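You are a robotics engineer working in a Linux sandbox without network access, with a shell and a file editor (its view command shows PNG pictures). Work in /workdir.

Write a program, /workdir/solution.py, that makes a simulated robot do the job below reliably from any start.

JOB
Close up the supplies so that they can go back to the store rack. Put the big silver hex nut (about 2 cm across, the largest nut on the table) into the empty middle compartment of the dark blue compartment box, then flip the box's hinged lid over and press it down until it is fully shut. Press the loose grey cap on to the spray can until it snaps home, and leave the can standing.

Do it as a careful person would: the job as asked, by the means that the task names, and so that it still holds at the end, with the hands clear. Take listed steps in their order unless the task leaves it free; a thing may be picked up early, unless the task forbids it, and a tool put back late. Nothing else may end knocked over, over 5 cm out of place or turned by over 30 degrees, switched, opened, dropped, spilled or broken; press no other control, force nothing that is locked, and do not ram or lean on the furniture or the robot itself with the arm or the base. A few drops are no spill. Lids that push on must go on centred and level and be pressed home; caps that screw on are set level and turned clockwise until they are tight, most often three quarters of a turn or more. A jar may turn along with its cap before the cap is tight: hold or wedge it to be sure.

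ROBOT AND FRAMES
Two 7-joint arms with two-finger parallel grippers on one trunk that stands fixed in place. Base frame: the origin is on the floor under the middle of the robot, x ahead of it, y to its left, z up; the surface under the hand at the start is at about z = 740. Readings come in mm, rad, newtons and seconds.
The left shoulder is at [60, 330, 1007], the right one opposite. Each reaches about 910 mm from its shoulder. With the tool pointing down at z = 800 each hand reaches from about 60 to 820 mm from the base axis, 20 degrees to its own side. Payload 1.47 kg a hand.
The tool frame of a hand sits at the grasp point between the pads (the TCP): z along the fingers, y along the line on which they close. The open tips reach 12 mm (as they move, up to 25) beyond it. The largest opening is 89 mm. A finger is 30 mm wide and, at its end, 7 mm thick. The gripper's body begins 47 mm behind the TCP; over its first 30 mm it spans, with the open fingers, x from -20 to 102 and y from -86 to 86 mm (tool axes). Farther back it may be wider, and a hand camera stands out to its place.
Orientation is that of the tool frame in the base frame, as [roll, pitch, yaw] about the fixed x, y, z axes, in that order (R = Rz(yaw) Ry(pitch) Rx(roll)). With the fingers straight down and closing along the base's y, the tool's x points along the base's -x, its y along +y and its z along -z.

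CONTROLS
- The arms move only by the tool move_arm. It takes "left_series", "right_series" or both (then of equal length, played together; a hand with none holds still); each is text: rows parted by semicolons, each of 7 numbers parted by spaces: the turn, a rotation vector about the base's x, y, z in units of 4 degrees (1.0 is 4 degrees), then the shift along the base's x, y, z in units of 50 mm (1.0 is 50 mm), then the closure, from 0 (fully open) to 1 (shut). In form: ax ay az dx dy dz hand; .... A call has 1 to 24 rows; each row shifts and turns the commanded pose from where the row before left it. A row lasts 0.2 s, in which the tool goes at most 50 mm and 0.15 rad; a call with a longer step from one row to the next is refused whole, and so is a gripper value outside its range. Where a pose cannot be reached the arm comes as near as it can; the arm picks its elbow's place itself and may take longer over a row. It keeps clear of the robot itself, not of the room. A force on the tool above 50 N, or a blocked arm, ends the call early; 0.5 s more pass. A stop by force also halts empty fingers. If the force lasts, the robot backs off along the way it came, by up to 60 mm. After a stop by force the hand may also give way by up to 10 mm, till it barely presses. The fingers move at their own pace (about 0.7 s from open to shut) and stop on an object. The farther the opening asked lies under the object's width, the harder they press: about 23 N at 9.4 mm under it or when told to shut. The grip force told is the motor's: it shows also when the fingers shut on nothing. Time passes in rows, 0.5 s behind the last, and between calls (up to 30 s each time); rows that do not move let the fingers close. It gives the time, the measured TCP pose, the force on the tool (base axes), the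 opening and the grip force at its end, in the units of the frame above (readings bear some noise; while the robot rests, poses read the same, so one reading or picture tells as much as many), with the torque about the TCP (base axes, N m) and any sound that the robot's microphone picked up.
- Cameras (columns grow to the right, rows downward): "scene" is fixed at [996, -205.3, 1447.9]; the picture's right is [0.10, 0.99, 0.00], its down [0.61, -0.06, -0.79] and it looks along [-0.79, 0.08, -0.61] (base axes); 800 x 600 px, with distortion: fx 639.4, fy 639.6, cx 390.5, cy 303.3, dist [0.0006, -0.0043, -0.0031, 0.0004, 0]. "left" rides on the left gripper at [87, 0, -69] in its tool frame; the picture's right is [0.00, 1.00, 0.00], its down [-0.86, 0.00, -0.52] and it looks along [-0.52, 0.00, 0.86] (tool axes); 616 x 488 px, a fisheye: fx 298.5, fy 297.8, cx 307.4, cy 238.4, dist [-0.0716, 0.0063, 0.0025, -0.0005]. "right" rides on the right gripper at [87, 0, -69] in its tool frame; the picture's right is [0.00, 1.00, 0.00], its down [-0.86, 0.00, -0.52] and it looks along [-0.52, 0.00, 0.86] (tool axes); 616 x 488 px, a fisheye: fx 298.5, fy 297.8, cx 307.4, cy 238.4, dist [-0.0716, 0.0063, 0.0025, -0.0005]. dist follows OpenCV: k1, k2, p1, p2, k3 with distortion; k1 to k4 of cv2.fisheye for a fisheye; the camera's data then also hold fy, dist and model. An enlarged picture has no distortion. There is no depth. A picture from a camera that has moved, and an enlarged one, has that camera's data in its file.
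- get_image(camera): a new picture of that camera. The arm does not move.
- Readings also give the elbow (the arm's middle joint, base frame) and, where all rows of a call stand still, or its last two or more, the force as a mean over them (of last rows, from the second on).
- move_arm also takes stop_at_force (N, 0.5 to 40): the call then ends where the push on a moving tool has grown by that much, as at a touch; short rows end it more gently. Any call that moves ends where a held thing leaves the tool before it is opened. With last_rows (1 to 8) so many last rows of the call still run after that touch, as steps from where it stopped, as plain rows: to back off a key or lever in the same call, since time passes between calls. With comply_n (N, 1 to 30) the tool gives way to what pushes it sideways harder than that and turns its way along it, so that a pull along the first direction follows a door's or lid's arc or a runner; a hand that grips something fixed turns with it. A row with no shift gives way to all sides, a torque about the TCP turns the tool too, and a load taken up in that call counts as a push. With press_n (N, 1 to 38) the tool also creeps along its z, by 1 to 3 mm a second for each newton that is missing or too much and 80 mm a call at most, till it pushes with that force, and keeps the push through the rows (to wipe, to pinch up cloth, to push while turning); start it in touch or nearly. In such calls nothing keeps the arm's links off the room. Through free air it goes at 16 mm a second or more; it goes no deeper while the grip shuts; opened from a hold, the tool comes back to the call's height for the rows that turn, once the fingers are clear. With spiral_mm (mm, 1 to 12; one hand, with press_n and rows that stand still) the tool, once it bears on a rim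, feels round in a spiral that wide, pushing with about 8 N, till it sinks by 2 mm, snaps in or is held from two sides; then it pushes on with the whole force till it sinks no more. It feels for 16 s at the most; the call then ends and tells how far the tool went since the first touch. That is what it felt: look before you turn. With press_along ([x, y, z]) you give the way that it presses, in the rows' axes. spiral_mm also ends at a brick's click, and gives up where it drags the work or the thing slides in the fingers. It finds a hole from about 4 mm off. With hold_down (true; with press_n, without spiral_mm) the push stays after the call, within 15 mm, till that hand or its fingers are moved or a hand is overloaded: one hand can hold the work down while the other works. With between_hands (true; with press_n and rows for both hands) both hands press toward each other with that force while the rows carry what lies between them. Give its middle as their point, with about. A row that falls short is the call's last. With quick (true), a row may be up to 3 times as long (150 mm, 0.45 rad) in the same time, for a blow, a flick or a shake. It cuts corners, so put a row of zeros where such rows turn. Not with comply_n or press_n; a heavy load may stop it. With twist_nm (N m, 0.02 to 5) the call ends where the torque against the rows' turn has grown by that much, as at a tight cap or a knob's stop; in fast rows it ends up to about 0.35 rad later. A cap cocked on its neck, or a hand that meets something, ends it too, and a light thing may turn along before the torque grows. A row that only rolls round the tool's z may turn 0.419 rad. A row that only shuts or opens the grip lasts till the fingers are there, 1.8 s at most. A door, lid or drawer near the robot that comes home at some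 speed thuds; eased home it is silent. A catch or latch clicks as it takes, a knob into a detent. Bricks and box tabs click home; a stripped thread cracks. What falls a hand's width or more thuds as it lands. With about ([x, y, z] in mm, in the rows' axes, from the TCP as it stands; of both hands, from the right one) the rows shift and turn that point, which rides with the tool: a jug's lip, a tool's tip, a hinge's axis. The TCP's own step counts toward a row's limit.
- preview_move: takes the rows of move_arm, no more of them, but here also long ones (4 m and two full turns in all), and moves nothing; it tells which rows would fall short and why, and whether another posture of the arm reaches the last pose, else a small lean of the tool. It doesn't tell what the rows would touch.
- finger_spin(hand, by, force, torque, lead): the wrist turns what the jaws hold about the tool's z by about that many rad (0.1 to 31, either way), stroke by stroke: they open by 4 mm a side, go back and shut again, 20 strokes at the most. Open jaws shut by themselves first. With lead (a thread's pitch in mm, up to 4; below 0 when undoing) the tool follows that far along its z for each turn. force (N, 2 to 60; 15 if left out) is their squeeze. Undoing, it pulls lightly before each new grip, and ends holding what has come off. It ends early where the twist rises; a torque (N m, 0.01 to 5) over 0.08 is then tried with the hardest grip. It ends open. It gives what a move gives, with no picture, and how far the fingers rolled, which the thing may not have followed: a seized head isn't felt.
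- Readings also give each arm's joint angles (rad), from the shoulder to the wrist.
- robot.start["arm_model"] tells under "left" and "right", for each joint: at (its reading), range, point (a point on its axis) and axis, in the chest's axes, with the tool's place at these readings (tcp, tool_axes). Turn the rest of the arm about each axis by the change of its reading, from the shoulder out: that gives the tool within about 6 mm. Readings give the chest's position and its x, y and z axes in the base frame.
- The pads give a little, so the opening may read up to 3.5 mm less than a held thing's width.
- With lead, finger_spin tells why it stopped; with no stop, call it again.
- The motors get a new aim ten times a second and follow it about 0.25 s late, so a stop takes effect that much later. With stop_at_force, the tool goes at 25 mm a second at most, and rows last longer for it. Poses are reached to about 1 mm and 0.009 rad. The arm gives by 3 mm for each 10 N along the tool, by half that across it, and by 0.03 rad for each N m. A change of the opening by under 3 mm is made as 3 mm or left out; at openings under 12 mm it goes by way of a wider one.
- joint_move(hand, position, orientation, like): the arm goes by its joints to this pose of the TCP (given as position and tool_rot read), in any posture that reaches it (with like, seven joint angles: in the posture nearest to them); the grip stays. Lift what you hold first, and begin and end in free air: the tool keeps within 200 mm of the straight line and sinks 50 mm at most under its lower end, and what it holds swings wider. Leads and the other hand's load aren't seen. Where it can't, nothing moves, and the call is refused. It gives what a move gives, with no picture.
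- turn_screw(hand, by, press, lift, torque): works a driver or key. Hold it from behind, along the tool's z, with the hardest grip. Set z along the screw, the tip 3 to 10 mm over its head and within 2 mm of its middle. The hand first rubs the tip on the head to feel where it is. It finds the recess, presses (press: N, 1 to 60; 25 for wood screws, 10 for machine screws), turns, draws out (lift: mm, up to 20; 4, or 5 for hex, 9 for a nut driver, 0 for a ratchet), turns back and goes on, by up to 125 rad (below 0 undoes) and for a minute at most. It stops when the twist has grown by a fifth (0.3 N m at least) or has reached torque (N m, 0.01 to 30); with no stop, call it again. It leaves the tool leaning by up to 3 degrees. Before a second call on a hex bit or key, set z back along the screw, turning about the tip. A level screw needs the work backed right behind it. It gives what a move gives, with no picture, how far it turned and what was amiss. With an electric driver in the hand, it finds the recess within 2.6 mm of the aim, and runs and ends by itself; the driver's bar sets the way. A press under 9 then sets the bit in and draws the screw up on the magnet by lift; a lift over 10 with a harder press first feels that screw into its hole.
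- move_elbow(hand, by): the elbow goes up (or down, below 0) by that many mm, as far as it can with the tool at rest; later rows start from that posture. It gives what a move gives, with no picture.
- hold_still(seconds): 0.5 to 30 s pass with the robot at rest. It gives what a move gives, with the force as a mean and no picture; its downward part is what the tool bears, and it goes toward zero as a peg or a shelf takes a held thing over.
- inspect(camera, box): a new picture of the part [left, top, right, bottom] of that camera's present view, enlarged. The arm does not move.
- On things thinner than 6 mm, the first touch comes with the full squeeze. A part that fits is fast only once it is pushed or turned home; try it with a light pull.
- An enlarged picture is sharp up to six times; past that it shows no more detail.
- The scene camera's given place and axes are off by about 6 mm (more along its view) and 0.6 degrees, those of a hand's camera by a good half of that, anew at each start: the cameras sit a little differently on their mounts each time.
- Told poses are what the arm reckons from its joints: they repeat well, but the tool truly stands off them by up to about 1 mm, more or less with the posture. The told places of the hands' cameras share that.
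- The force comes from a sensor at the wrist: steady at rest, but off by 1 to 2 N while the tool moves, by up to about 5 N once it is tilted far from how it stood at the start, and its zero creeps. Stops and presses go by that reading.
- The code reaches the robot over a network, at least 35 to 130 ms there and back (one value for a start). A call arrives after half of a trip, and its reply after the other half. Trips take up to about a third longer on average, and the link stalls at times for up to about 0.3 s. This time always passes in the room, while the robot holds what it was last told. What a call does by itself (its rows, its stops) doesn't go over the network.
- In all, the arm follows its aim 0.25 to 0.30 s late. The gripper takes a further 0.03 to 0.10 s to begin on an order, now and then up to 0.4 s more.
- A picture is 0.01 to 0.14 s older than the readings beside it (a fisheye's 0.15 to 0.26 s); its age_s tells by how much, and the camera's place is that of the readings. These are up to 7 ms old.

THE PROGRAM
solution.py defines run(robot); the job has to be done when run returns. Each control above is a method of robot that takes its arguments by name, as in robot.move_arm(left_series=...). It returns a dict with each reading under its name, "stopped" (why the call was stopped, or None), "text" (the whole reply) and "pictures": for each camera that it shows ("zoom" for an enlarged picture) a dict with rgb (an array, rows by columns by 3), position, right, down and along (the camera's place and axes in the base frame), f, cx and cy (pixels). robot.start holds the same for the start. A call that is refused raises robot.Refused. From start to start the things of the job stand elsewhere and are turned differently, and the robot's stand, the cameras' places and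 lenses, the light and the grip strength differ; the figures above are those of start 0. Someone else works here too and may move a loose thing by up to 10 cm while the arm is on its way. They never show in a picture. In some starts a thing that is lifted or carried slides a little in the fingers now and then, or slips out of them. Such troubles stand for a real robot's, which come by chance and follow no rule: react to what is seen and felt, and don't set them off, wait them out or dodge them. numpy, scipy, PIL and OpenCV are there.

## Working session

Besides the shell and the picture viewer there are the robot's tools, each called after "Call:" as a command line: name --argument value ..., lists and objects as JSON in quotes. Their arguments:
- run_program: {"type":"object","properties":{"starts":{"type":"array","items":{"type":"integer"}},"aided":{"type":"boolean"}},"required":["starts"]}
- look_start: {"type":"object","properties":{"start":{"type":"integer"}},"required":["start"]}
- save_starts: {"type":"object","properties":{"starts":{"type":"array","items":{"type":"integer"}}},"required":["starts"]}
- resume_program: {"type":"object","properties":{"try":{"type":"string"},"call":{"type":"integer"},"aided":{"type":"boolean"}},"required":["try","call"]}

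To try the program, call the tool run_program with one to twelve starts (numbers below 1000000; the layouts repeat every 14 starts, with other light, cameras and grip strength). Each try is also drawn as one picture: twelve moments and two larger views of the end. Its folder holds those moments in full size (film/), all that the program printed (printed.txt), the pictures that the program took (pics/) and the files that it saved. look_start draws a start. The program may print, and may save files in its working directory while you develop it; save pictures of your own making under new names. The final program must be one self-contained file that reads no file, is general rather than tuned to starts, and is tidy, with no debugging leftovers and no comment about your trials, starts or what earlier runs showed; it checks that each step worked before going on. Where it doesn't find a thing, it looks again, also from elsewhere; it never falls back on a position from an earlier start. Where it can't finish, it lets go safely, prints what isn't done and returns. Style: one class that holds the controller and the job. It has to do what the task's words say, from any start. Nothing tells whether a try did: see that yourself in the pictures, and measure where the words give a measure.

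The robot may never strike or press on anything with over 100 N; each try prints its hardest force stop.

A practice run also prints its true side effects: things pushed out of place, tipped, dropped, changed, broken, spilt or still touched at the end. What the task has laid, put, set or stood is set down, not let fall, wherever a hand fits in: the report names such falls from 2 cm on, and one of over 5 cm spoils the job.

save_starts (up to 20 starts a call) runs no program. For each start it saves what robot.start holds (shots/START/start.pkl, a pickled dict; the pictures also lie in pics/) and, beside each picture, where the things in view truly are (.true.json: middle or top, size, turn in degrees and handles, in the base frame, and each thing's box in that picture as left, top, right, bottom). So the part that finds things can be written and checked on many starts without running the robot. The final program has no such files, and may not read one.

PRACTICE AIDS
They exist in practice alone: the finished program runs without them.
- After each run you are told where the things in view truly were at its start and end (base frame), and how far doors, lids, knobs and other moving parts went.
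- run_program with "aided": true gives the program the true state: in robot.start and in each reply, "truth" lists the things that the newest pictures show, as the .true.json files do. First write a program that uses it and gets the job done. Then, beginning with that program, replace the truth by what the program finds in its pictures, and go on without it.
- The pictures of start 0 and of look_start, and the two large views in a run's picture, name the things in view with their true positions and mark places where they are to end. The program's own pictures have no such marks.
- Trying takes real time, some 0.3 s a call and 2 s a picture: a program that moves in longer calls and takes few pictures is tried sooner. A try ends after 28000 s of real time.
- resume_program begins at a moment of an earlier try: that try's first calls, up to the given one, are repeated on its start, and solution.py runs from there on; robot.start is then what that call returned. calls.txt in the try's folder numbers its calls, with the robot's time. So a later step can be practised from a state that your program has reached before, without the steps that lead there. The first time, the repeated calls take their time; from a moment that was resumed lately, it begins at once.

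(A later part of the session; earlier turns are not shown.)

```bash
cd /workdir && mkdir -p v && python3 -c "
import json,pickle,cv2,numpy as np
ims=[]
for i in range(20):
    s=pickle.load(open(f'shots/{i}/start.pkl','rb'))
    print(i,s['left_position'],s['right_position'],s['left_tool_rot'],s['right_tool_rot'],s['chest position'],s['chest axes'][0],s['pictures']['scene']['position'],s['pictures']['scene']['along'],s['pictures']['scene']['f'], s['arm_model']['left']['point'][0],s['left_joint angles'],s['right_joint angles'])
    im=s['pictures']['scene']['rgb'][...,::-1].copy()
    cv2.putText(im,str(i),(10,30),0,1,(0,255,0),2)
    ims.append(im)
    for c in ['scene','left','right']:
        for x in json.load(open(f'shots/{i}/pics/000_{c}.true.json'))['things']:
            if x['name']=='lid': print('     ',c,x)
for k in range(5):
    a=ims[4*k:4*k+4]
    cv2.imwrite(f'v/sc{k}.png',np.vstack([np.hstack(a[:2]),np.hstack(a[2:])]))
"
```

```text
0 [391.3, 8.3, 1142.1] [426.1, -479.6, 1056.7] [-3.142, 0.0, -3.14] [-3.14, 0.0, 3.14] [0.0, 0.1, 1006.8] [1.0, 0.0, 0.0] [ 996.  -205.3 1447.9] [-0.7868  0.0803 -0.612 ] 639.4 [60.0, 330.0, 0.0] [0.674, -0.023, 0.096, 1.562, 0.002, 1.602, -2.372] [-1.147, -0.368, 0.635, 2.072, 0.218, 1.375, 2.557]
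1 [391.1, 15.4, 1145.1] [316.3, -231.2, 1152.0] [3.141, 0.0, 3.141] [-3.142, -0.002, 3.14] [-0.2, -0.2, 1006.8] [1.0, -0.0002, 0.0] [ 988.2    3.1 1493.1] [-0.77   -0.0208 -0.6377] 748.9 [60.0, 330.0, 0.0] [0.623, -0.038, 0.133, 1.573, 0.005, 1.607, -2.386] [1.068, -0.716, -0.394, 2.049, -0.258, 1.763, -2.428]
2 [462.3, 17.7, 1119.6] [381.6, -373.3, 1070.7] [3.142, 0.0, 3.141] [3.14, 0.0, 3.14] [0.0, 0.0, 1006.7] [1.0, -0.0002, 0.0] [ 828.7 -512.5 1436.5] [-0.5818  0.5361 -0.6116] 620.4 [60.0, 330.0, 0.0] [0.476, 0.134, 0.204, 1.445, -0.026, 1.566, -2.463] [-0.995, -0.682, 0.602, 2.211, 0.367, 1.524, 2.62]
3 [318.6, 28.7, 1159.3] [420.4, -438.7, 1085.0] [-3.141, 0.0, 3.14] [-3.14, 0.002, 3.141] [-0.1, -0.0, 1007.2] [1.0, -0.0002, 0.0] [ 758.   805.1 1780.6] [-0.3593 -0.6511 -0.6685] 820.0 [60.0, 330.0, 0.0] [0.824, -0.227, 0.031, 1.726, 0.007, 1.642, -2.288] [-1.253, -0.506, 0.731, 2.035, 0.33, 1.501, 2.531]
4 [407.6, 219.8, 1083.1] [370.8, -125.8, 1125.0] [3.14, 0.002, 3.142] [-3.142, 0.0, 3.14] [-0.1, -0.0, 1007.0] [1.0, -0.0002, 0.0] [ 804.7  492.7 1447.5] [-0.6304 -0.4625 -0.6234] 814.2 [60.0, 330.0, 0.0] [1.578, -0.742, -0.859, 2.053, -0.539, 1.621, -2.3] [1.0, -0.361, -0.326, 1.925, -0.113, 1.56, -2.447]
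      scene {'name': 'lid', 'centre': [430.0, 280.0, 766.0], 'size': [66.0, 66.0, 51.0], 'yaw': -90.0, 'tilt': 0, 'foot_top_z': [740.0, 791.0], 'box': [418, 542, 489, 613]}
      left {'name': 'lid', 'centre': [430.0, 280.0, 766.0], 'size': [66.0, 66.0, 51.0], 'yaw': -90.0, 'tilt': 0, 'foot_top_z': [740.0, 791.0], 'box': [329, 134, 382, 188]}
      right {'name': 'lid', 'centre': [430.0, 280.0, 766.0], 'size': [66.0, 66.0, 51.0], 'yaw': -90.0, 'tilt': 0, 'foot_top_z': [740.0, 791.0], 'box': [493, 161, 533, 205]}
5 [424.1, 185.6, 1071.7] [366.7, -136.8, 1119.8] [3.141, 0.0, -3.141] [3.142, 0.0, -3.142] [-0.1, -0.1, 1006.9] [1.0, -0.0002, 0.0] [ 792.3 -334.2 1458.2] [-0.556   0.4471 -0.7006] 756.7 [60.0, 330.0, 0.0] [0.656, -0.305, -0.236, 2.044, -0.072, 1.396, -2.698] [1.012, -0.403, -0.344, 1.97, -0.133, 1.553, -2.447]
      scene {'name': 'lid', 'centre': [480.0, 230.0, 766.0], 'size': [66.0, 66.0, 51.0], 'yaw': -90.0, 'tilt': 0, 'foot_top_z': [740.0, 791.0], 'box': [561, 333, 623, 383]}
      left {'name': 'lid', 'centre': [480.0, 230.0, 766.0], 'size': [66.0, 66.0, 51.0], 'yaw': -90.0, 'tilt': 0, 'foot_top_z': [740.0, 791.0], 'box': [316, 156, 367, 212]}
      right {'name': 'lid', 'centre': [480.0, 230.0, 766.0], 'size': [66.0, 66.0, 51.0], 'yaw': -90.0, 'tilt': 0, 'foot_top_z': [740.0, 791.0], 'box': [476, 192, 514, 235]}
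6 [382.7, 83.0, 1129.5] [364.8, -284.6, 1102.4] [-3.141, 0.0, -3.141] [3.14, 0.002, 3.141] [-0.0, -0.0, 1007.1] [1.0, -0.0002, 0.0] [ 773.1  459.6 1489.3] [-0.5164 -0.5227 -0.6783] 769.8 [60.0, 330.0, 0.0] [0.737, -0.223, -0.072, 1.81, -0.016, 1.553, -2.475] [1.29, -0.855, -0.674, 2.131, -0.497, 1.721, -2.416]
      scene {'name': 'lid', 'centre': [480.0, 230.0, 766.0], 'size': [66.0, 66.0, 51.0], 'yaw': -90.0, 'tilt': 0, 'foot_top_z': [740.0, 791.0], 'box': [409, 547, 478, 613]}
      left {'name': 'lid', 'centre': [480.0, 230.0, 766.0], 'size': [66.0, 66.0, 51.0], 'yaw': -90.0, 'tilt': 0, 'foot_top_z': [740.0, 791.0], 'box': [376, 174, 422, 224]}
      right {'name': 'lid', 'centre': [480.0, 230.0, 766.0], 'size': [66.0, 66.0, 51.0], 'yaw': -90.0, 'tilt': 0, 'foot_top_z': [740.0, 791.0], 'box': [530, 197, 561, 237]}
7 [351.5, 172.0, 1137.9] [433.5, -161.4, 1072.0] [-3.142, 0.0, 3.14] [-3.142, 0.0, 3.141] [-0.0, 0.0, 1007.0] [1.0, -0.0002, 0.0] [ 281.7 -628.7 1314.4] [-0.1037  0.869  -0.4838] 783.7 [60.0, 330.0, 0.0] [1.11, -0.524, -0.421, 1.983, -0.206, 1.641, -2.417] [1.442, -0.384, -0.84, 1.976, -0.284, 1.433, -2.463]
8 [389.1, -39.5, 1061.8] [342.6, -513.4, 1070.4] [-3.141, 0.002, -3.14] [-3.141, 0.0, 3.141] [0.1, 0.1, 1007.1] [1.0, -0.0002, 0.0] [ 844.3  235.7 1562.6] [-0.6228 -0.3144 -0.7164] 650.0 [60.0, 330.0, 0.0] [0.632, 0.054, 0.218, 1.709, -0.012, 1.381, -2.288] [-0.948, -0.506, 0.284, 2.197, 0.138, 1.435, 2.424]
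      scene {'name': 'lid', 'centre': [430.0, 180.0, 766.0], 'size': [66.0, 66.0, 51.0], 'yaw': -90.0, 'tilt': 0, 'foot_top_z': [740.0, 791.0], 'box': [470, 491, 523, 555]}
      left {'name': 'lid', 'centre': [430.0, 180.0, 766.0], 'size': [66.0, 66.0, 51.0], 'yaw': -90.0, 'tilt': 0, 'foot_top_z': [740.0, 791.0], 'box': [435, 151, 489, 208]}
      right {'name': 'lid', 'centre': [430.0, 180.0, 766.0], 'size': [66.0, 66.0, 51.0], 'yaw': -90.0, 'tilt': 0, 'foot_top_z': [740.0, 791.0], 'box': [585, 204, 610, 235]}
9 [390.9, 27.5, 1093.4] [393.7, -337.7, 1072.4] [-3.142, 0.003, -3.14] [-3.138, 0.0, -3.14] [-0.1, 0.0, 1007.0] [1.0, 0.0, 0.0] [ 716.8 -347.6 1546.7] [-0.4978  0.3785 -0.7803] 695.8 [60.0, 330.0, 0.0] [0.632, -0.103, 0.101, 1.792, 0.009, 1.449, -2.407] [-0.955, -0.677, 0.656, 2.182, 0.389, 1.531, 2.709]
      scene {'name': 'lid', 'centre': [430.0, 180.0, 766.0], 'size': [66.0, 66.0, 51.0], 'yaw': -90.0, 'tilt': 0, 'foot_top_z': [740.0, 791.0], 'box': [537, 320, 590, 379]}
      left {'name': 'lid', 'centre': [430.0, 180.0, 766.0], 'size': [66.0, 66.0, 51.0], 'yaw': -90.0, 'tilt': 0, 'foot_top_z': [740.0, 791.0], 'box': [386, 147, 438, 200]}
      right {'name': 'lid', 'centre': [430.0, 180.0, 766.0], 'size': [66.0, 66.0, 51.0], 'yaw': -90.0, 'tilt': 0, 'foot_top_z': [740.0, 791.0], 'box': [547, 172, 582, 215]}
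10 [382.9, 84.3, 1092.5] [411.8, -339.5, 1086.0] [3.14, -0.002, -3.138] [3.14, 0.0, 3.14] [-0.0, 0.2, 1007.0] [1.0, -0.0002, 0.0] [1132.7  303.1 1665.1] [-0.7369 -0.284  -0.6135] 820.0 [60.0, 330.0, 0.0] [0.66, -0.243, -0.009, 1.934, -0.002, 1.45, -2.487] [-1.131, -0.681, 0.763, 2.086, 0.45, 1.585, 2.656]
      scene {'name': 'lid', 'centre': [380.0, 230.0, 766.0], 'size': [66.0, 66.0, 51.0], 'yaw': -90.0, 'tilt': 0, 'foot_top_z': [740.0, 791.0], 'box': [519, 469, 570, 529]}
      left {'name': 'lid', 'centre': [380.0, 230.0, 766.0], 'size': [66.0, 66.0, 51.0], 'yaw': -90.0, 'tilt': 0, 'foot_top_z': [740.0, 791.0], 'box': [382, 118, 440, 173]}
      right {'name': 'lid', 'centre': [380.0, 230.0, 766.0], 'size': [66.0, 66.0, 51.0], 'yaw': -90.0, 'tilt': 0, 'foot_top_z': [740.0, 791.0], 'box': [565, 141, 601, 187]}
11 [462.2, 23.7, 1052.0] [447.0, -446.9, 1120.4] [3.141, 0.0, -3.141] [-3.141, 0.002, 3.138] [0.1, -0.1, 1007.1] [1.0, -0.0002, 0.0] [-248.7 -375.2 1668.3] [ 0.6225  0.2953 -0.7247] 735.3 [60.0, 330.0, 0.0] [0.44, 0.093, 0.223, 1.689, -0.021, 1.361, -2.475] [-1.192, -0.339, 0.726, 1.843, 0.223, 1.555, 2.646]
      scene {'name': 'lid', 'centre': [480.0, 230.0, 766.0], 'size': [66.0, 66.0, 51.0], 'yaw': -90.0, 'tilt': 0, 'foot_top_z': [740.0, 791.0], 'box': [239, 257, 275, 302]}
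      left {'name': 'lid', 'centre': [480.0, 230.0, 766.0], 'size': [66.0, 66.0, 51.0], 'yaw': -90.0, 'tilt': 0, 'foot_top_z': [740.0, 791.0], 'box': [436, 142, 487, 201]}
      right {'name': 'lid', 'centre': [480.0, 230.0, 766.0], 'size': [66.0, 66.0, 51.0], 'yaw': -90.0, 'tilt': 0, 'foot_top_z': [740.0, 791.0], 'box': [575, 182, 599, 207]}
12 [362.9, 148.3, 1130.7] [364.7, -142.6, 1100.9] [3.138, -0.002, -3.135] [-3.141, 0.0, 3.142] [0.1, 0.1, 1007.0] [1.0, -0.0002, 0.0] [ 840.3 -286.5 1363.1] [-0.7316  0.4046 -0.5488] 729.2 [60.0, 330.0, 0.0] [1.094, -0.442, -0.407, 1.953, -0.171, 1.599, -2.417] [1.019, -0.435, -0.358, 2.046, -0.148, 1.506, -2.44]
      scene {'name': 'lid', 'centre': [380.0, 230.0, 766.0], 'size': [66.0, 66.0, 51.0], 'yaw': -90.0, 'tilt': 0, 'foot_top_z': [740.0, 791.0], 'box': [539, 386, 599, 452]}
      left {'name': 'lid', 'centre': [380.0, 230.0, 766.0], 'size': [66.0, 66.0, 51.0], 'yaw': -90.0, 'tilt': 0, 'foot_top_z': [740.0, 791.0], 'box': [338, 124, 385, 173]}
      right {'name': 'lid', 'centre': [380.0, 230.0, 766.0], 'size': [66.0, 66.0, 51.0], 'yaw': -90.0, 'tilt': 0, 'foot_top_z': [740.0, 791.0], 'box': [496, 143, 541, 193]}
13 [462.7, -2.6, 1107.8] [340.8, -312.1, 1123.9] [-3.141, -0.002, -3.142] [3.138, 0.0, -3.14] [0.0, -0.0, 1006.9] [1.0, -0.0002, 0.0] [-218.2 -424.4 1610.3] [ 0.5592  0.4128 -0.7189] 777.0 [60.0, 330.0, 0.0] [0.567, 0.175, 0.141, 1.424, -0.024, 1.545, -2.435] [1.22, -0.918, -0.606, 2.11, -0.483, 1.82, -2.45]
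14 [388.3, -52.1, 1049.9] [348.8, -507.5, 1121.5] [-3.142, 0.0, -3.138] [3.14, 0.0, 3.141] [-0.0, 0.2, 1007.1] [1.0, 0.0, 0.0] [ 703.2 -513.2 1620.5] [-0.4928  0.4195 -0.7624] 651.6 [60.0, 330.0, 0.0] [0.789, 0.084, 0.075, 1.705, -0.005, 1.354, -2.274] [-1.037, -0.487, 0.349, 2.025, 0.162, 1.581, 2.417]
      scene {'name': 'lid', 'centre': [380.0, 230.0, 766.0], 'size': [66.0, 66.0, 51.0], 'yaw': -90.0, 'tilt': 0, 'foot_top_z': [740.0, 791.0], 'box': [578, 279, 623, 326]}
      left {'name': 'lid', 'centre': [380.0, 230.0, 766.0], 'size': [66.0, 66.0, 51.0], 'yaw': -90.0, 'tilt': 0, 'foot_top_z': [740.0, 791.0], 'box': [473, 126, 529, 185]}
      right {'name': 'lid', 'centre': [380.0, 230.0, 766.0], 'size': [66.0, 66.0, 51.0], 'yaw': -90.0, 'tilt': 0, 'foot_top_z': [740.0, 791.0], 'box': [584, 174, 610, 210]}
15 [317.7, 38.3, 1159.8] [358.6, -292.7, 1091.4] [3.14, 0.002, 3.138] [-3.142, 0.0, -3.141] [-0.1, -0.1, 1007.1] [1.0, -0.0002, 0.0] [1005.8  287.2 1371.3] [-0.8093 -0.2845 -0.5138] 752.5 [60.0, 330.0, 0.0] [0.763, -0.253, 0.07, 1.749, 0.016, 1.646, -2.313] [1.066, -0.791, -0.59, 2.196, -0.407, 1.639, -2.545]
16 [317.9, 43.3, 1142.6] [424.6, -458.2, 1086.8] [3.142, 0.0, 3.142] [3.141, 0.0, 3.142] [0.1, -0.1, 1006.9] [1.0, -0.0002, 0.0] [  18.8 -764.4 1422.3] [ 0.45   0.698 -0.557] 713.7 [60.0, 330.0, 0.0] [0.747, -0.283, 0.073, 1.826, 0.021, 1.597, -2.323] [-1.344, -0.48, 0.778, 2.0, 0.332, 1.501, 2.491]
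17 [390.5, -34.5, 1083.0] [399.7, -501.4, 1109.3] [-3.141, 0.0, 3.141] [-3.138, 0.0, 3.14] [-0.0, 0.0, 1007.0] [1.0, -0.0002, 0.0] [1019.   548.6 1853.2] [-0.5288 -0.4495 -0.72  ] 820.0 [60.0, 330.0, 0.0] [0.735, 0.047, 0.101, 1.653, -0.005, 1.442, -2.302] [-1.201, -0.401, 0.574, 1.953, 0.211, 1.529, 2.47]
18 [322.1, 222.2, 1148.6] [370.0, -126.6, 1099.6] [3.142, 0.0, -3.142] [-3.14, -0.002, 3.138] [-0.0, 0.1, 1007.1] [1.0, -0.0002, 0.0] [ 673.9  412.8 1603.5] [-0.4872 -0.3654 -0.7932] 761.1 [60.0, 330.0, 0.0] [1.122, -0.703, -0.422, 2.044, -0.274, 1.749, -2.4] [0.986, -0.377, -0.319, 2.012, -0.117, 1.492, -2.442]
      scene {'name': 'lid', 'centre': [430.0, 280.0, 766.0], 'size': [66.0, 66.0, 51.0], 'yaw': -90.0, 'tilt': 0, 'foot_top_z': [740.0, 791.0], 'box': [395, 529, 456, 602]}
      left {'name': 'lid', 'centre': [430.0, 280.0, 766.0], 'size': [66.0, 66.0, 51.0], 'yaw': -90.0, 'tilt': 0, 'foot_top_z': [740.0, 791.0], 'box': [320, 175, 361, 222]}
      right {'name': 'lid', 'centre': [430.0, 280.0, 766.0], 'size': [66.0, 66.0, 51.0], 'yaw': -90.0, 'tilt': 0, 'foot_top_z': [740.0, 791.0], 'box': [502, 174, 542, 219]}
19 [352.8, 169.8, 1103.8] [354.3, -165.9, 1108.6] [3.142, 0.0, -3.141] [-3.136, -0.002, -3.14] [0.1, -0.0, 1006.9] [1.0, 0.0, 0.0] [ 809.7 -295.5 1469. ] [-0.5527  0.4313 -0.7131] 760.8 [60.0, 330.0, 0.0] [1.066, -0.536, -0.407, 2.096, -0.202, 1.545, -2.423] [1.098, -0.522, -0.421, 2.07, -0.208, 1.559, -2.414]
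      scene {'name': 'lid', 'centre': [480.0, 230.0, 766.0], 'size': [66.0, 66.0, 51.0], 'yaw': -90.0, 'tilt': 0, 'foot_top_z': [740.0, 791.0], 'box': [535, 337, 595, 385]}
      left {'name': 'lid', 'centre': [480.0, 230.0, 766.0], 'size': [66.0, 66.0, 51.0], 'yaw': -90.0, 'tilt': 0, 'foot_top_z': [740.0, 791.0], 'box': [325, 194, 371, 245]}
      right {'name': 'lid', 'centre': [480.0, 230.0, 766.0], 'size': [66.0, 66.0, 51.0], 'yaw': -90.0, 'tilt': 0, 'foot_top_z': [740.0, 791.0], 'box': [493, 201, 529, 243]}
```

View /workdir/v/sc0.png

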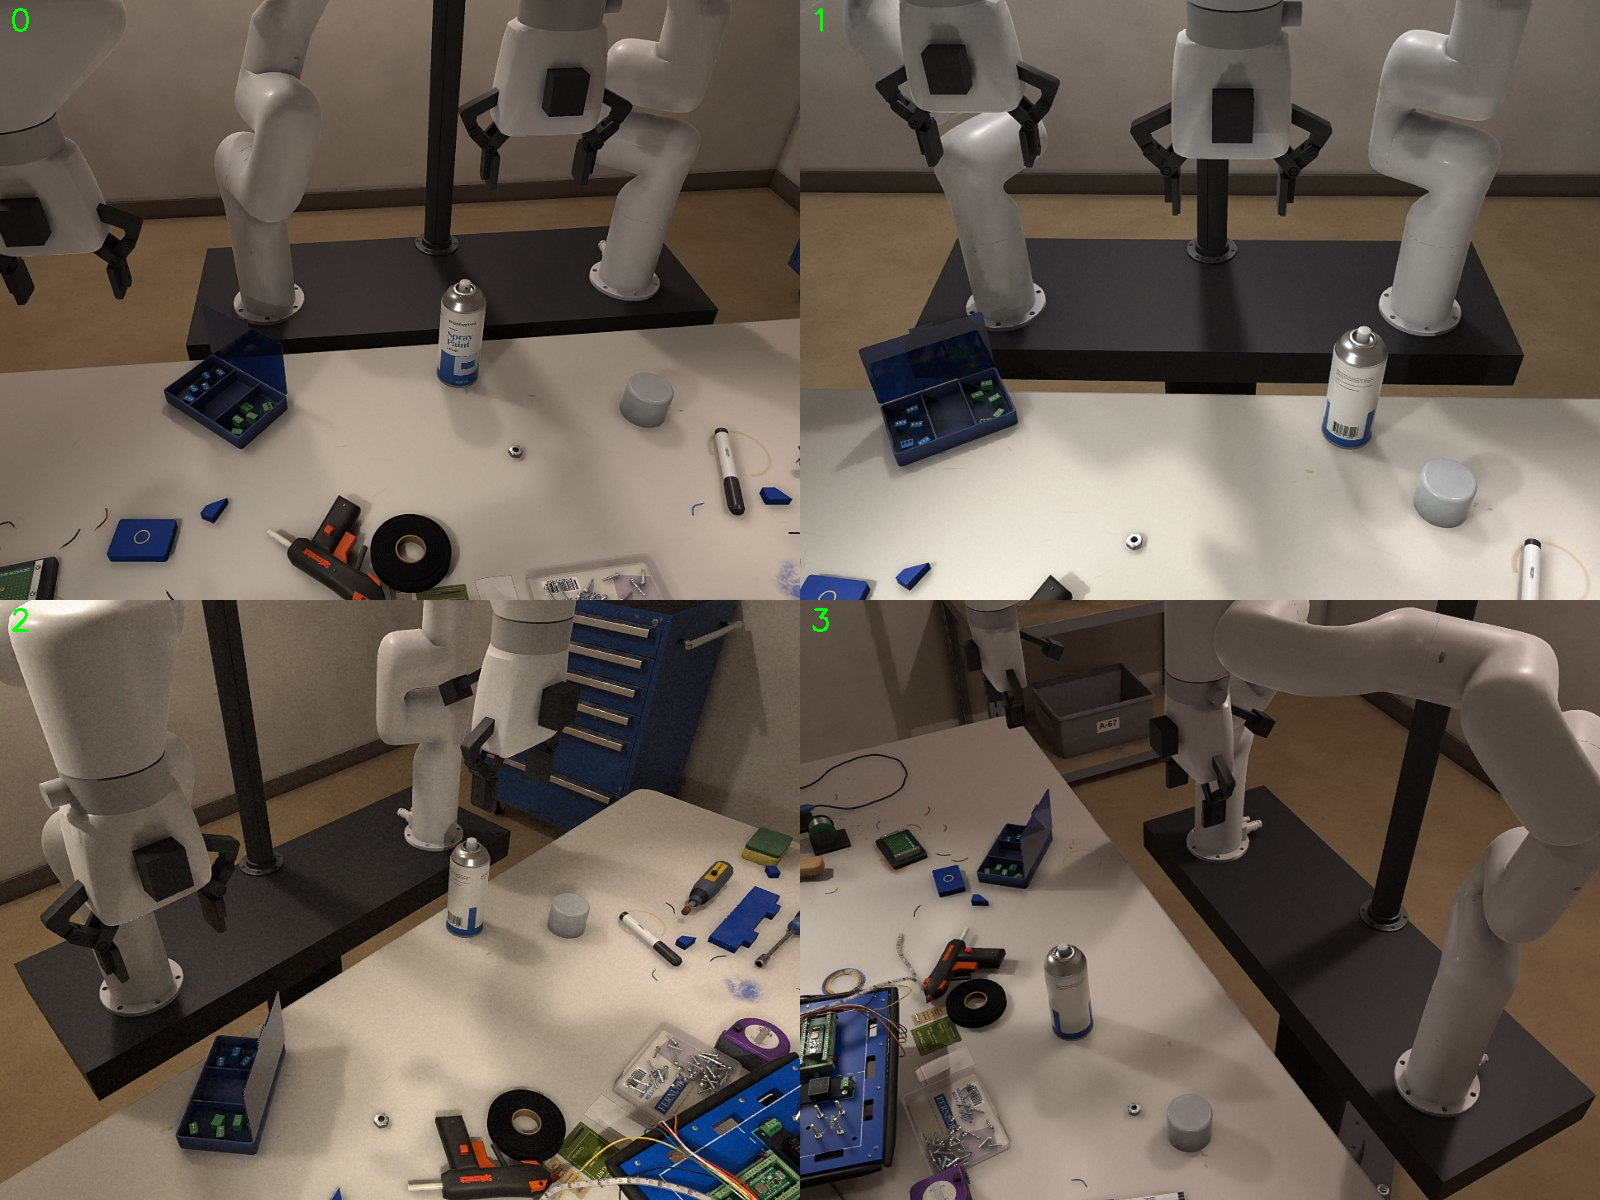

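View /workdir/v/sc1.png

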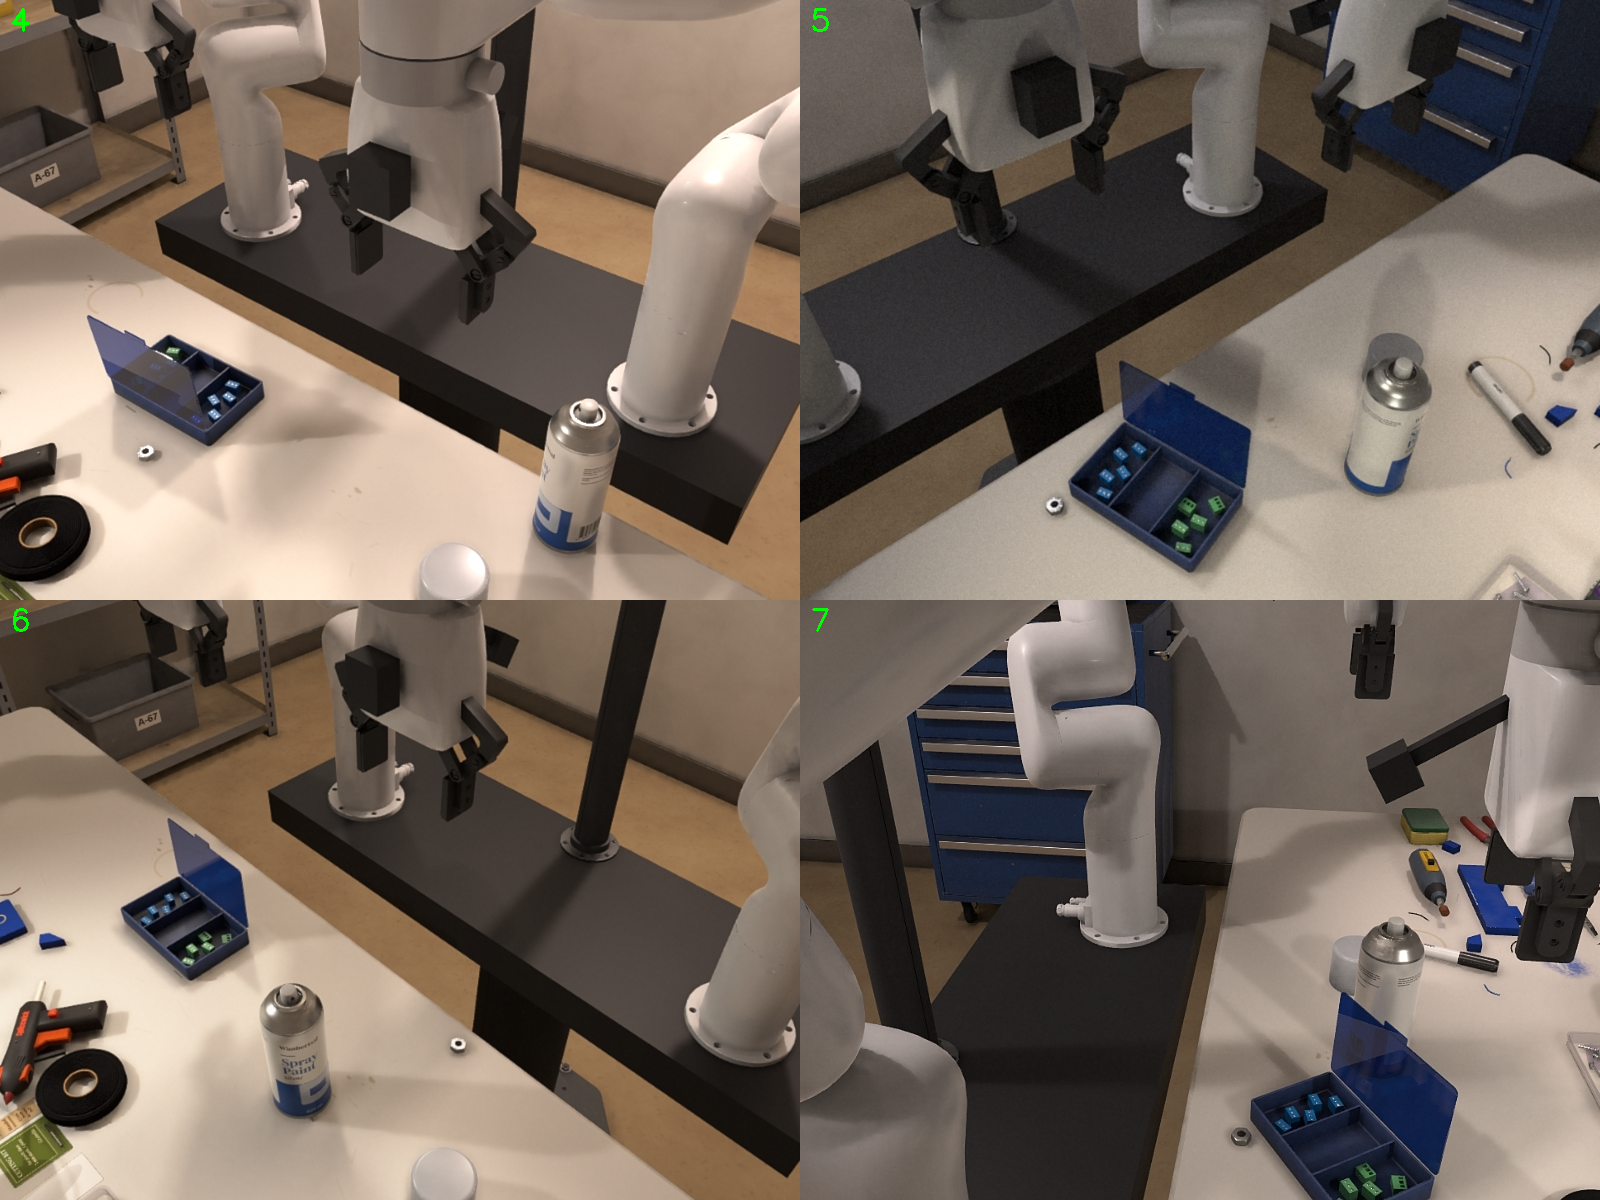

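View /workdir/v/sc2.png

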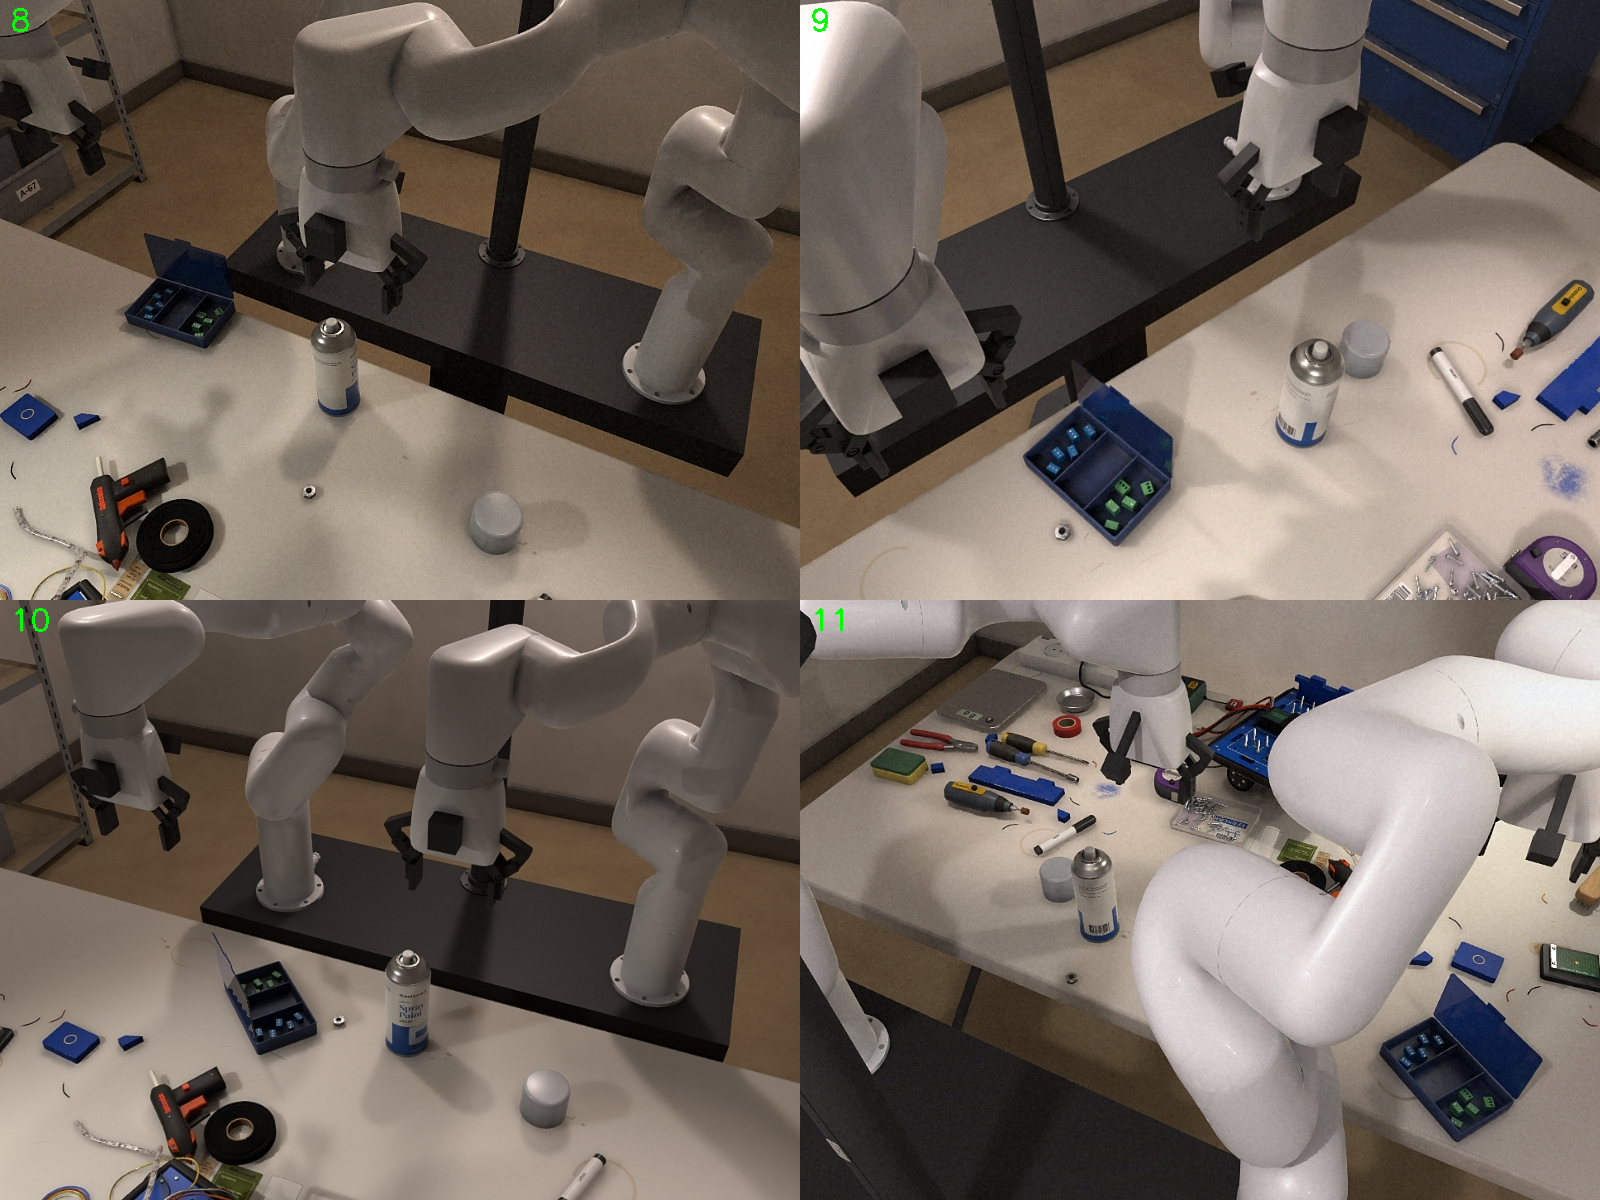

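View /workdir/v/sc3.png

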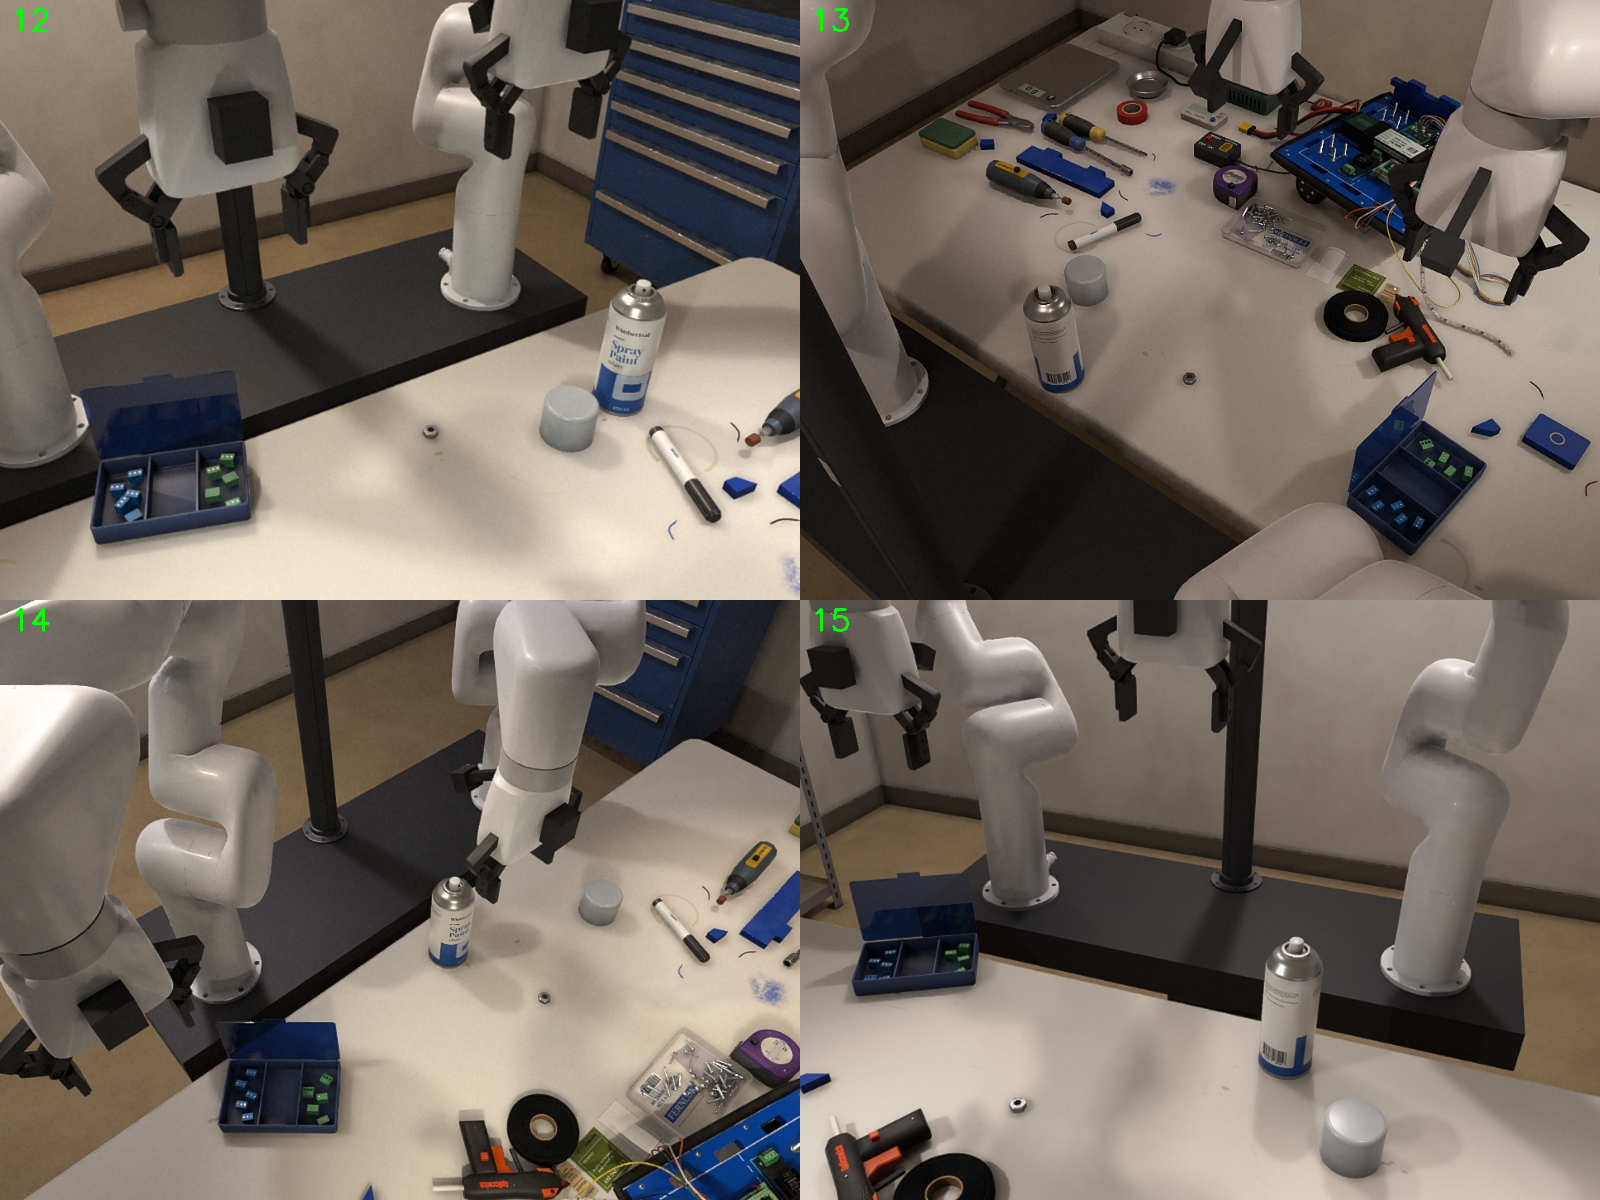

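```bash
cd /workdir && python3 -c "
import json,pickle,cv2,numpy as np
ims=[]
for i in [4,5,7]:
    s=pickle.load(open(f'shots/{i}/start.pkl','rb'))
    ims.append(np.hstack([s['pictures'][c]['rgb'][...,::-1] for c in ['right','left']]))
cv2.imwrite(f'v/h.png',np.vstack(ims))
for i in range(20):
    s=pickle.load(open(f'shots/{i}/start.pkl','rb'))
    from scipy.spatial.transform import Rotation as R
    for c in ['left','right']:
        p=s['pictures'][c]; M=R.from_euler('xyz',s[c+'_tool_rot']).as_matrix()
        print(i,c,p['rgb'].shape,p['f'],p['cx'],p['cy'],p['dist'],p['model'],(M.T@(p['position']-s[c+'_position'])).round(1),(M.T@p['along']).round(3),(M.T@p['right']).round(3))
    p=s['pictures']['scene'];print(p['rgb'].shape,p.get('dist'),p.get('model'))
"

```

```text
0 left (488, 616, 3) 298.5 307.4 238.4 [-0.0716  0.0063  0.0025 -0.0005] fisheye [ 86.5   0.2 -69.4] [-0.516  0.001  0.857] [ 0.001  1.    -0.001]
0 right (488, 616, 3) 298.5 307.4 238.4 [-0.0716  0.0063  0.0025 -0.0005] fisheye [ 86.2   0.4 -69.2] [-0.517  0.001  0.856] [ 0.     1.    -0.001]
(600, 800, 3) [ 0.0006 -0.0043 -0.0031  0.0004  0.    ] radial
1 left (488, 616, 3) 298.5 307.4 238.4 [-0.0716  0.0063  0.0025 -0.0005] fisheye [ 86.   -0.3 -69.3] [-0.518 -0.001  0.856] [-0.     1.     0.001]
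1 right (488, 616, 3) 298.5 307.4 238.4 [-0.0716  0.0063  0.0025 -0.0005] fisheye [ 85.7  -0.6 -69.2] [-0.518 -0.     0.856] [0. 1. 0.]
(600, 800, 3) [ 0.0006 -0.0043 -0.0031  0.0004  0.    ] radial
2 left (488, 616, 3) 298.5 307.4 238.4 [-0.0716  0.0063  0.0025 -0.0005] fisheye [ 86.8   0.9 -69.4] [-0.517  0.002  0.856] [ 0.     1.    -0.002]
2 right (488, 616, 3) 298.5 307.4 238.4 [-0.0716  0.0063  0.0025 -0.0005] fisheye [ 86.4   1.  -69.2] [-0.517  0.002  0.856] [ 0.001  1.    -0.001]
(600, 800, 3) [ 0.0006 -0.0043 -0.0031  0.0004  0.    ] radial
3 left (488, 616, 3) 298.5 307.4 238.4 [-0.0716  0.0063  0.0025 -0.0005] fisheye [ 86.5  -0.6 -69.4] [-0.516 -0.001  0.856] [-0.001  1.     0.001]
3 right (488, 616, 3) 298.5 307.4 238.4 [-0.0716  0.0063  0.0025 -0.0005] fisheye [ 86.2  -0.7 -69.7] [-0.517 -0.001  0.856] [-0.001  1.     0.001]
(600, 800, 3) [ 0.0006 -0.0043 -0.0031  0.0004  0.    ] radial
4 left (488, 616, 3) 298.5 307.4 238.4 [-0.0716  0.0063  0.0025 -0.0005] fisheye [ 87.4   0.6 -69.3] [-0.518  0.001  0.856] [-0.     1.    -0.001]
4 right (488, 616, 3) 298.5 307.4 238.4 [-0.0716  0.0063  0.0025 -0.0005] fisheye [ 86.9   1.  -69.4] [-0.518  0.001  0.856] [ 0.     1.    -0.001]
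(600, 800, 3) [ 0.0006 -0.0043 -0.0031  0.0004  0.    ] radial
5 left (488, 616, 3) 298.5 307.4 238.4 [-0.0716  0.0063  0.0025 -0.0005] fisheye [ 86.5   0.9 -69.4] [-0.518  0.     0.856] [-0.  1. -0.]
5 right (488, 616, 3) 298.5 307.4 238.4 [-0.0716  0.0063  0.0025 -0.0005] fisheye [ 85.8   0.4 -69.2] [-0.517  0.001  0.856] [ 0.002  1.    -0.001]
(600, 800, 3) [ 0.0006 -0.0043 -0.0031  0.0004  0.    ] radial
6 left (488, 616, 3) 298.5 307.4 238.4 [-0.0716  0.0063  0.0025 -0.0005] fisheye [ 87.5   0.3 -69.3] [-0.517  0.001  0.856] [-0.001  1.    -0.001]
6 right (488, 616, 3) 298.5 307.4 238.4 [-0.0716  0.0063  0.0025 -0.0005] fisheye [ 88.    0.7 -68.7] [-0.516  0.001  0.857] [ 0.     1.    -0.001]
(600, 800, 3) [ 0.0006 -0.0043 -0.0031  0.0004  0.    ] radial
7 left (488, 616, 3) 298.5 307.4 238.4 [-0.0716  0.0063  0.0025 -0.0005] fisheye [ 86.5   0.6 -69.4] [-0.519 -0.002  0.855] [-0.001  1.     0.002]
7 right (488, 616, 3) 298.5 307.4 238.4 [-0.0716  0.0063  0.0025 -0.0005] fisheye [ 86.3   0.5 -69.1] [-0.518 -0.001  0.855] [-0.     1.     0.001]
(600, 800, 3) [ 0.0006 -0.0043 -0.0031  0.0004  0.    ] radial
8 left (488, 616, 3) 298.5 307.4 238.4 [-0.0716  0.0063  0.0025 -0.0005] fisheye [ 87.    0.3 -69.3] [-0.516  0.001  0.856] [ 0.001  1.    -0.   ]
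8 right (488, 616, 3) 298.5 307.4 238.4 [-0.0716  0.0063  0.0025 -0.0005] fisheye [ 87.    0.6 -69.2] [-0.517  0.001  0.856] [ 0.002  1.    -0.   ]
(600, 800, 3) [ 0.0006 -0.0043 -0.0031  0.0004  0.    ] radial
9 left (488, 616, 3) 298.5 307.4 238.4 [-0.0716  0.0063  0.0025 -0.0005] fisheye [ 87.   -0.6 -69.5] [-0.517 -0.     0.856] [0.001 1.    0.001]
9 right (488, 616, 3) 298.5 307.4 238.4 [-0.0716  0.0063  0.0025 -0.0005] fisheye [ 87.1  -0.7 -69.5] [-0.516  0.001  0.856] [ 0.     1.    -0.001]
(600, 800, 3) [ 0.0006 -0.0043 -0.0031  0.0004  0.    ] radial
10 left (488, 616, 3) 298.5 307.4 238.4 [-0.0716  0.0063  0.0025 -0.0005] fisheye [ 86.2   0.4 -69.4] [-0.518 -0.001  0.855] [-0.001  1.     0.   ]
10 right (488, 616, 3) 298.5 307.4 238.4 [-0.0716  0.0063  0.0025 -0.0005] fisheye [ 85.8  -0.  -69.3] [-0.517 -0.     0.856] [0. 1. 0.]
(600, 800, 3) [ 0.0006 -0.0043 -0.0031  0.0004  0.    ] radial
11 left (488, 616, 3) 298.5 307.4 238.4 [-0.0716  0.0063  0.0025 -0.0005] fisheye [ 86.6   0.7 -69.6] [-0.517 -0.001  0.856] [-0.002  1.    -0.001]
11 right (488, 616, 3) 298.5 307.4 238.4 [-0.0716  0.0063  0.0025 -0.0005] fisheye [ 86.3   0.6 -69.4] [-0.517  0.001  0.856] [-0.001  1.    -0.001]
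(600, 800, 3) [ 0.0006 -0.0043 -0.0031  0.0004  0.    ] radial
12 left (488, 616, 3) 298.5 307.4 238.4 [-0.0716  0.0063  0.0025 -0.0005] fisheye [ 86.3   0.9 -69.5] [-0.517 -0.002  0.856] [-0.001  1.     0.002]
12 right (488, 616, 3) 298.5 307.4 238.4 [-0.0716  0.0063  0.0025 -0.0005] fisheye [ 86.1   0.7 -69.4] [-0.516 -0.001  0.857] [-0.     1.     0.001]
(600, 800, 3) [ 0.0006 -0.0043 -0.0031  0.0004  0.    ] radial
13 left (488, 616, 3) 298.5 307.4 238.4 [-0.0716  0.0063  0.0025 -0.0005] fisheye [ 87.   -0.5 -69.4] [-0.518  0.003  0.856] [ 0.001  1.    -0.003]
13 right (488, 616, 3) 298.5 307.4 238.4 [-0.0716  0.0063  0.0025 -0.0005] fisheye [ 87.2   0.4 -69.4] [-0.517  0.     0.856] [-0.001  1.    -0.001]
(600, 800, 3) [ 0.0006 -0.0043 -0.0031  0.0004  0.    ] radial
14 left (488, 616, 3) 298.5 307.4 238.4 [-0.0716  0.0063  0.0025 -0.0005] fisheye [ 86.   -0.2 -69.4] [-0.516 -0.002  0.856] [0.001 1.    0.003]
14 right (488, 616, 3) 298.5 307.4 238.4 [-0.0716  0.0063  0.0025 -0.0005] fisheye [ 86.3  -0.8 -69.4] [-0.517 -0.     0.856] [0.001 1.    0.001]
(600, 800, 3) [ 0.0006 -0.0043 -0.0031  0.0004  0.    ] radial
15 left (488, 616, 3) 298.5 307.4 238.4 [-0.0716  0.0063  0.0025 -0.0005] fisheye [ 86.    0.4 -69.4] [-0.517  0.     0.856] [-0.  1. -0.]
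15 right (488, 616, 3) 298.5 307.4 238.4 [-0.0716  0.0063  0.0025 -0.0005] fisheye [ 85.8   0.7 -69.3] [-0.517 -0.001  0.856] [-0.001  1.    -0.   ]
(600, 800, 3) [ 0.0006 -0.0043 -0.0031  0.0004  0.    ] radial
16 left (488, 616, 3) 298.5 307.4 238.4 [-0.0716  0.0063  0.0025 -0.0005] fisheye [ 85.5  -0.3 -68. ] [-0.517 -0.     0.856] [-0.001  1.    -0.   ]
16 right (488, 616, 3) 298.5 307.4 238.4 [-0.0716  0.0063  0.0025 -0.0005] fisheye [ 86.2  -0.2 -69.1] [-0.518 -0.001  0.856] [-0.002  1.     0.   ]
(600, 800, 3) [ 0.0006 -0.0043 -0.0031  0.0004  0.    ] radial
17 left (488, 616, 3) 298.5 307.4 238.4 [-0.0716  0.0063  0.0025 -0.0005] fisheye [ 87.6  -0.1 -69.4] [-0.517  0.001  0.856] [-0.     1.    -0.001]
17 right (488, 616, 3) 298.5 307.4 238.4 [-0.0716  0.0063  0.0025 -0.0005] fisheye [ 87.7   0.3 -69.5] [-0.518  0.     0.855] [-0.001  1.    -0.001]
(600, 800, 3) [ 0.0006 -0.0043 -0.0031  0.0004  0.    ] radial
18 left (488, 616, 3) 298.5 307.4 238.4 [-0.0716  0.0063  0.0025 -0.0005] fisheye [ 85.4   0.6 -67.6] [-0.517  0.001  0.856] [-0.     1.    -0.001]
18 right (488, 616, 3) 298.5 307.4 238.4 [-0.0716  0.0063  0.0025 -0.0005] fisheye [ 86.1   1.1 -69.2] [-0.517 -0.     0.856] [-0.001  1.    -0.   ]
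(600, 800, 3) [ 0.0006 -0.0043 -0.0031  0.0004  0.    ] radial
19 left (488, 616, 3) 298.5 307.4 238.4 [-0.0716  0.0063  0.0025 -0.0005] fisheye [ 87.1   0.4 -69.2] [-0.518 -0.     0.855] [-0.001  1.    -0.   ]
19 right (488, 616, 3) 298.5 307.4 238.4 [-0.0716  0.0063  0.0025 -0.0005] fisheye [ 86.9   0.9 -69. ] [-0.519  0.001  0.855] [ 0.     1.    -0.001]
(600, 800, 3) [ 0.0006 -0.0043 -0.0031  0.0004  0.    ] radial
```

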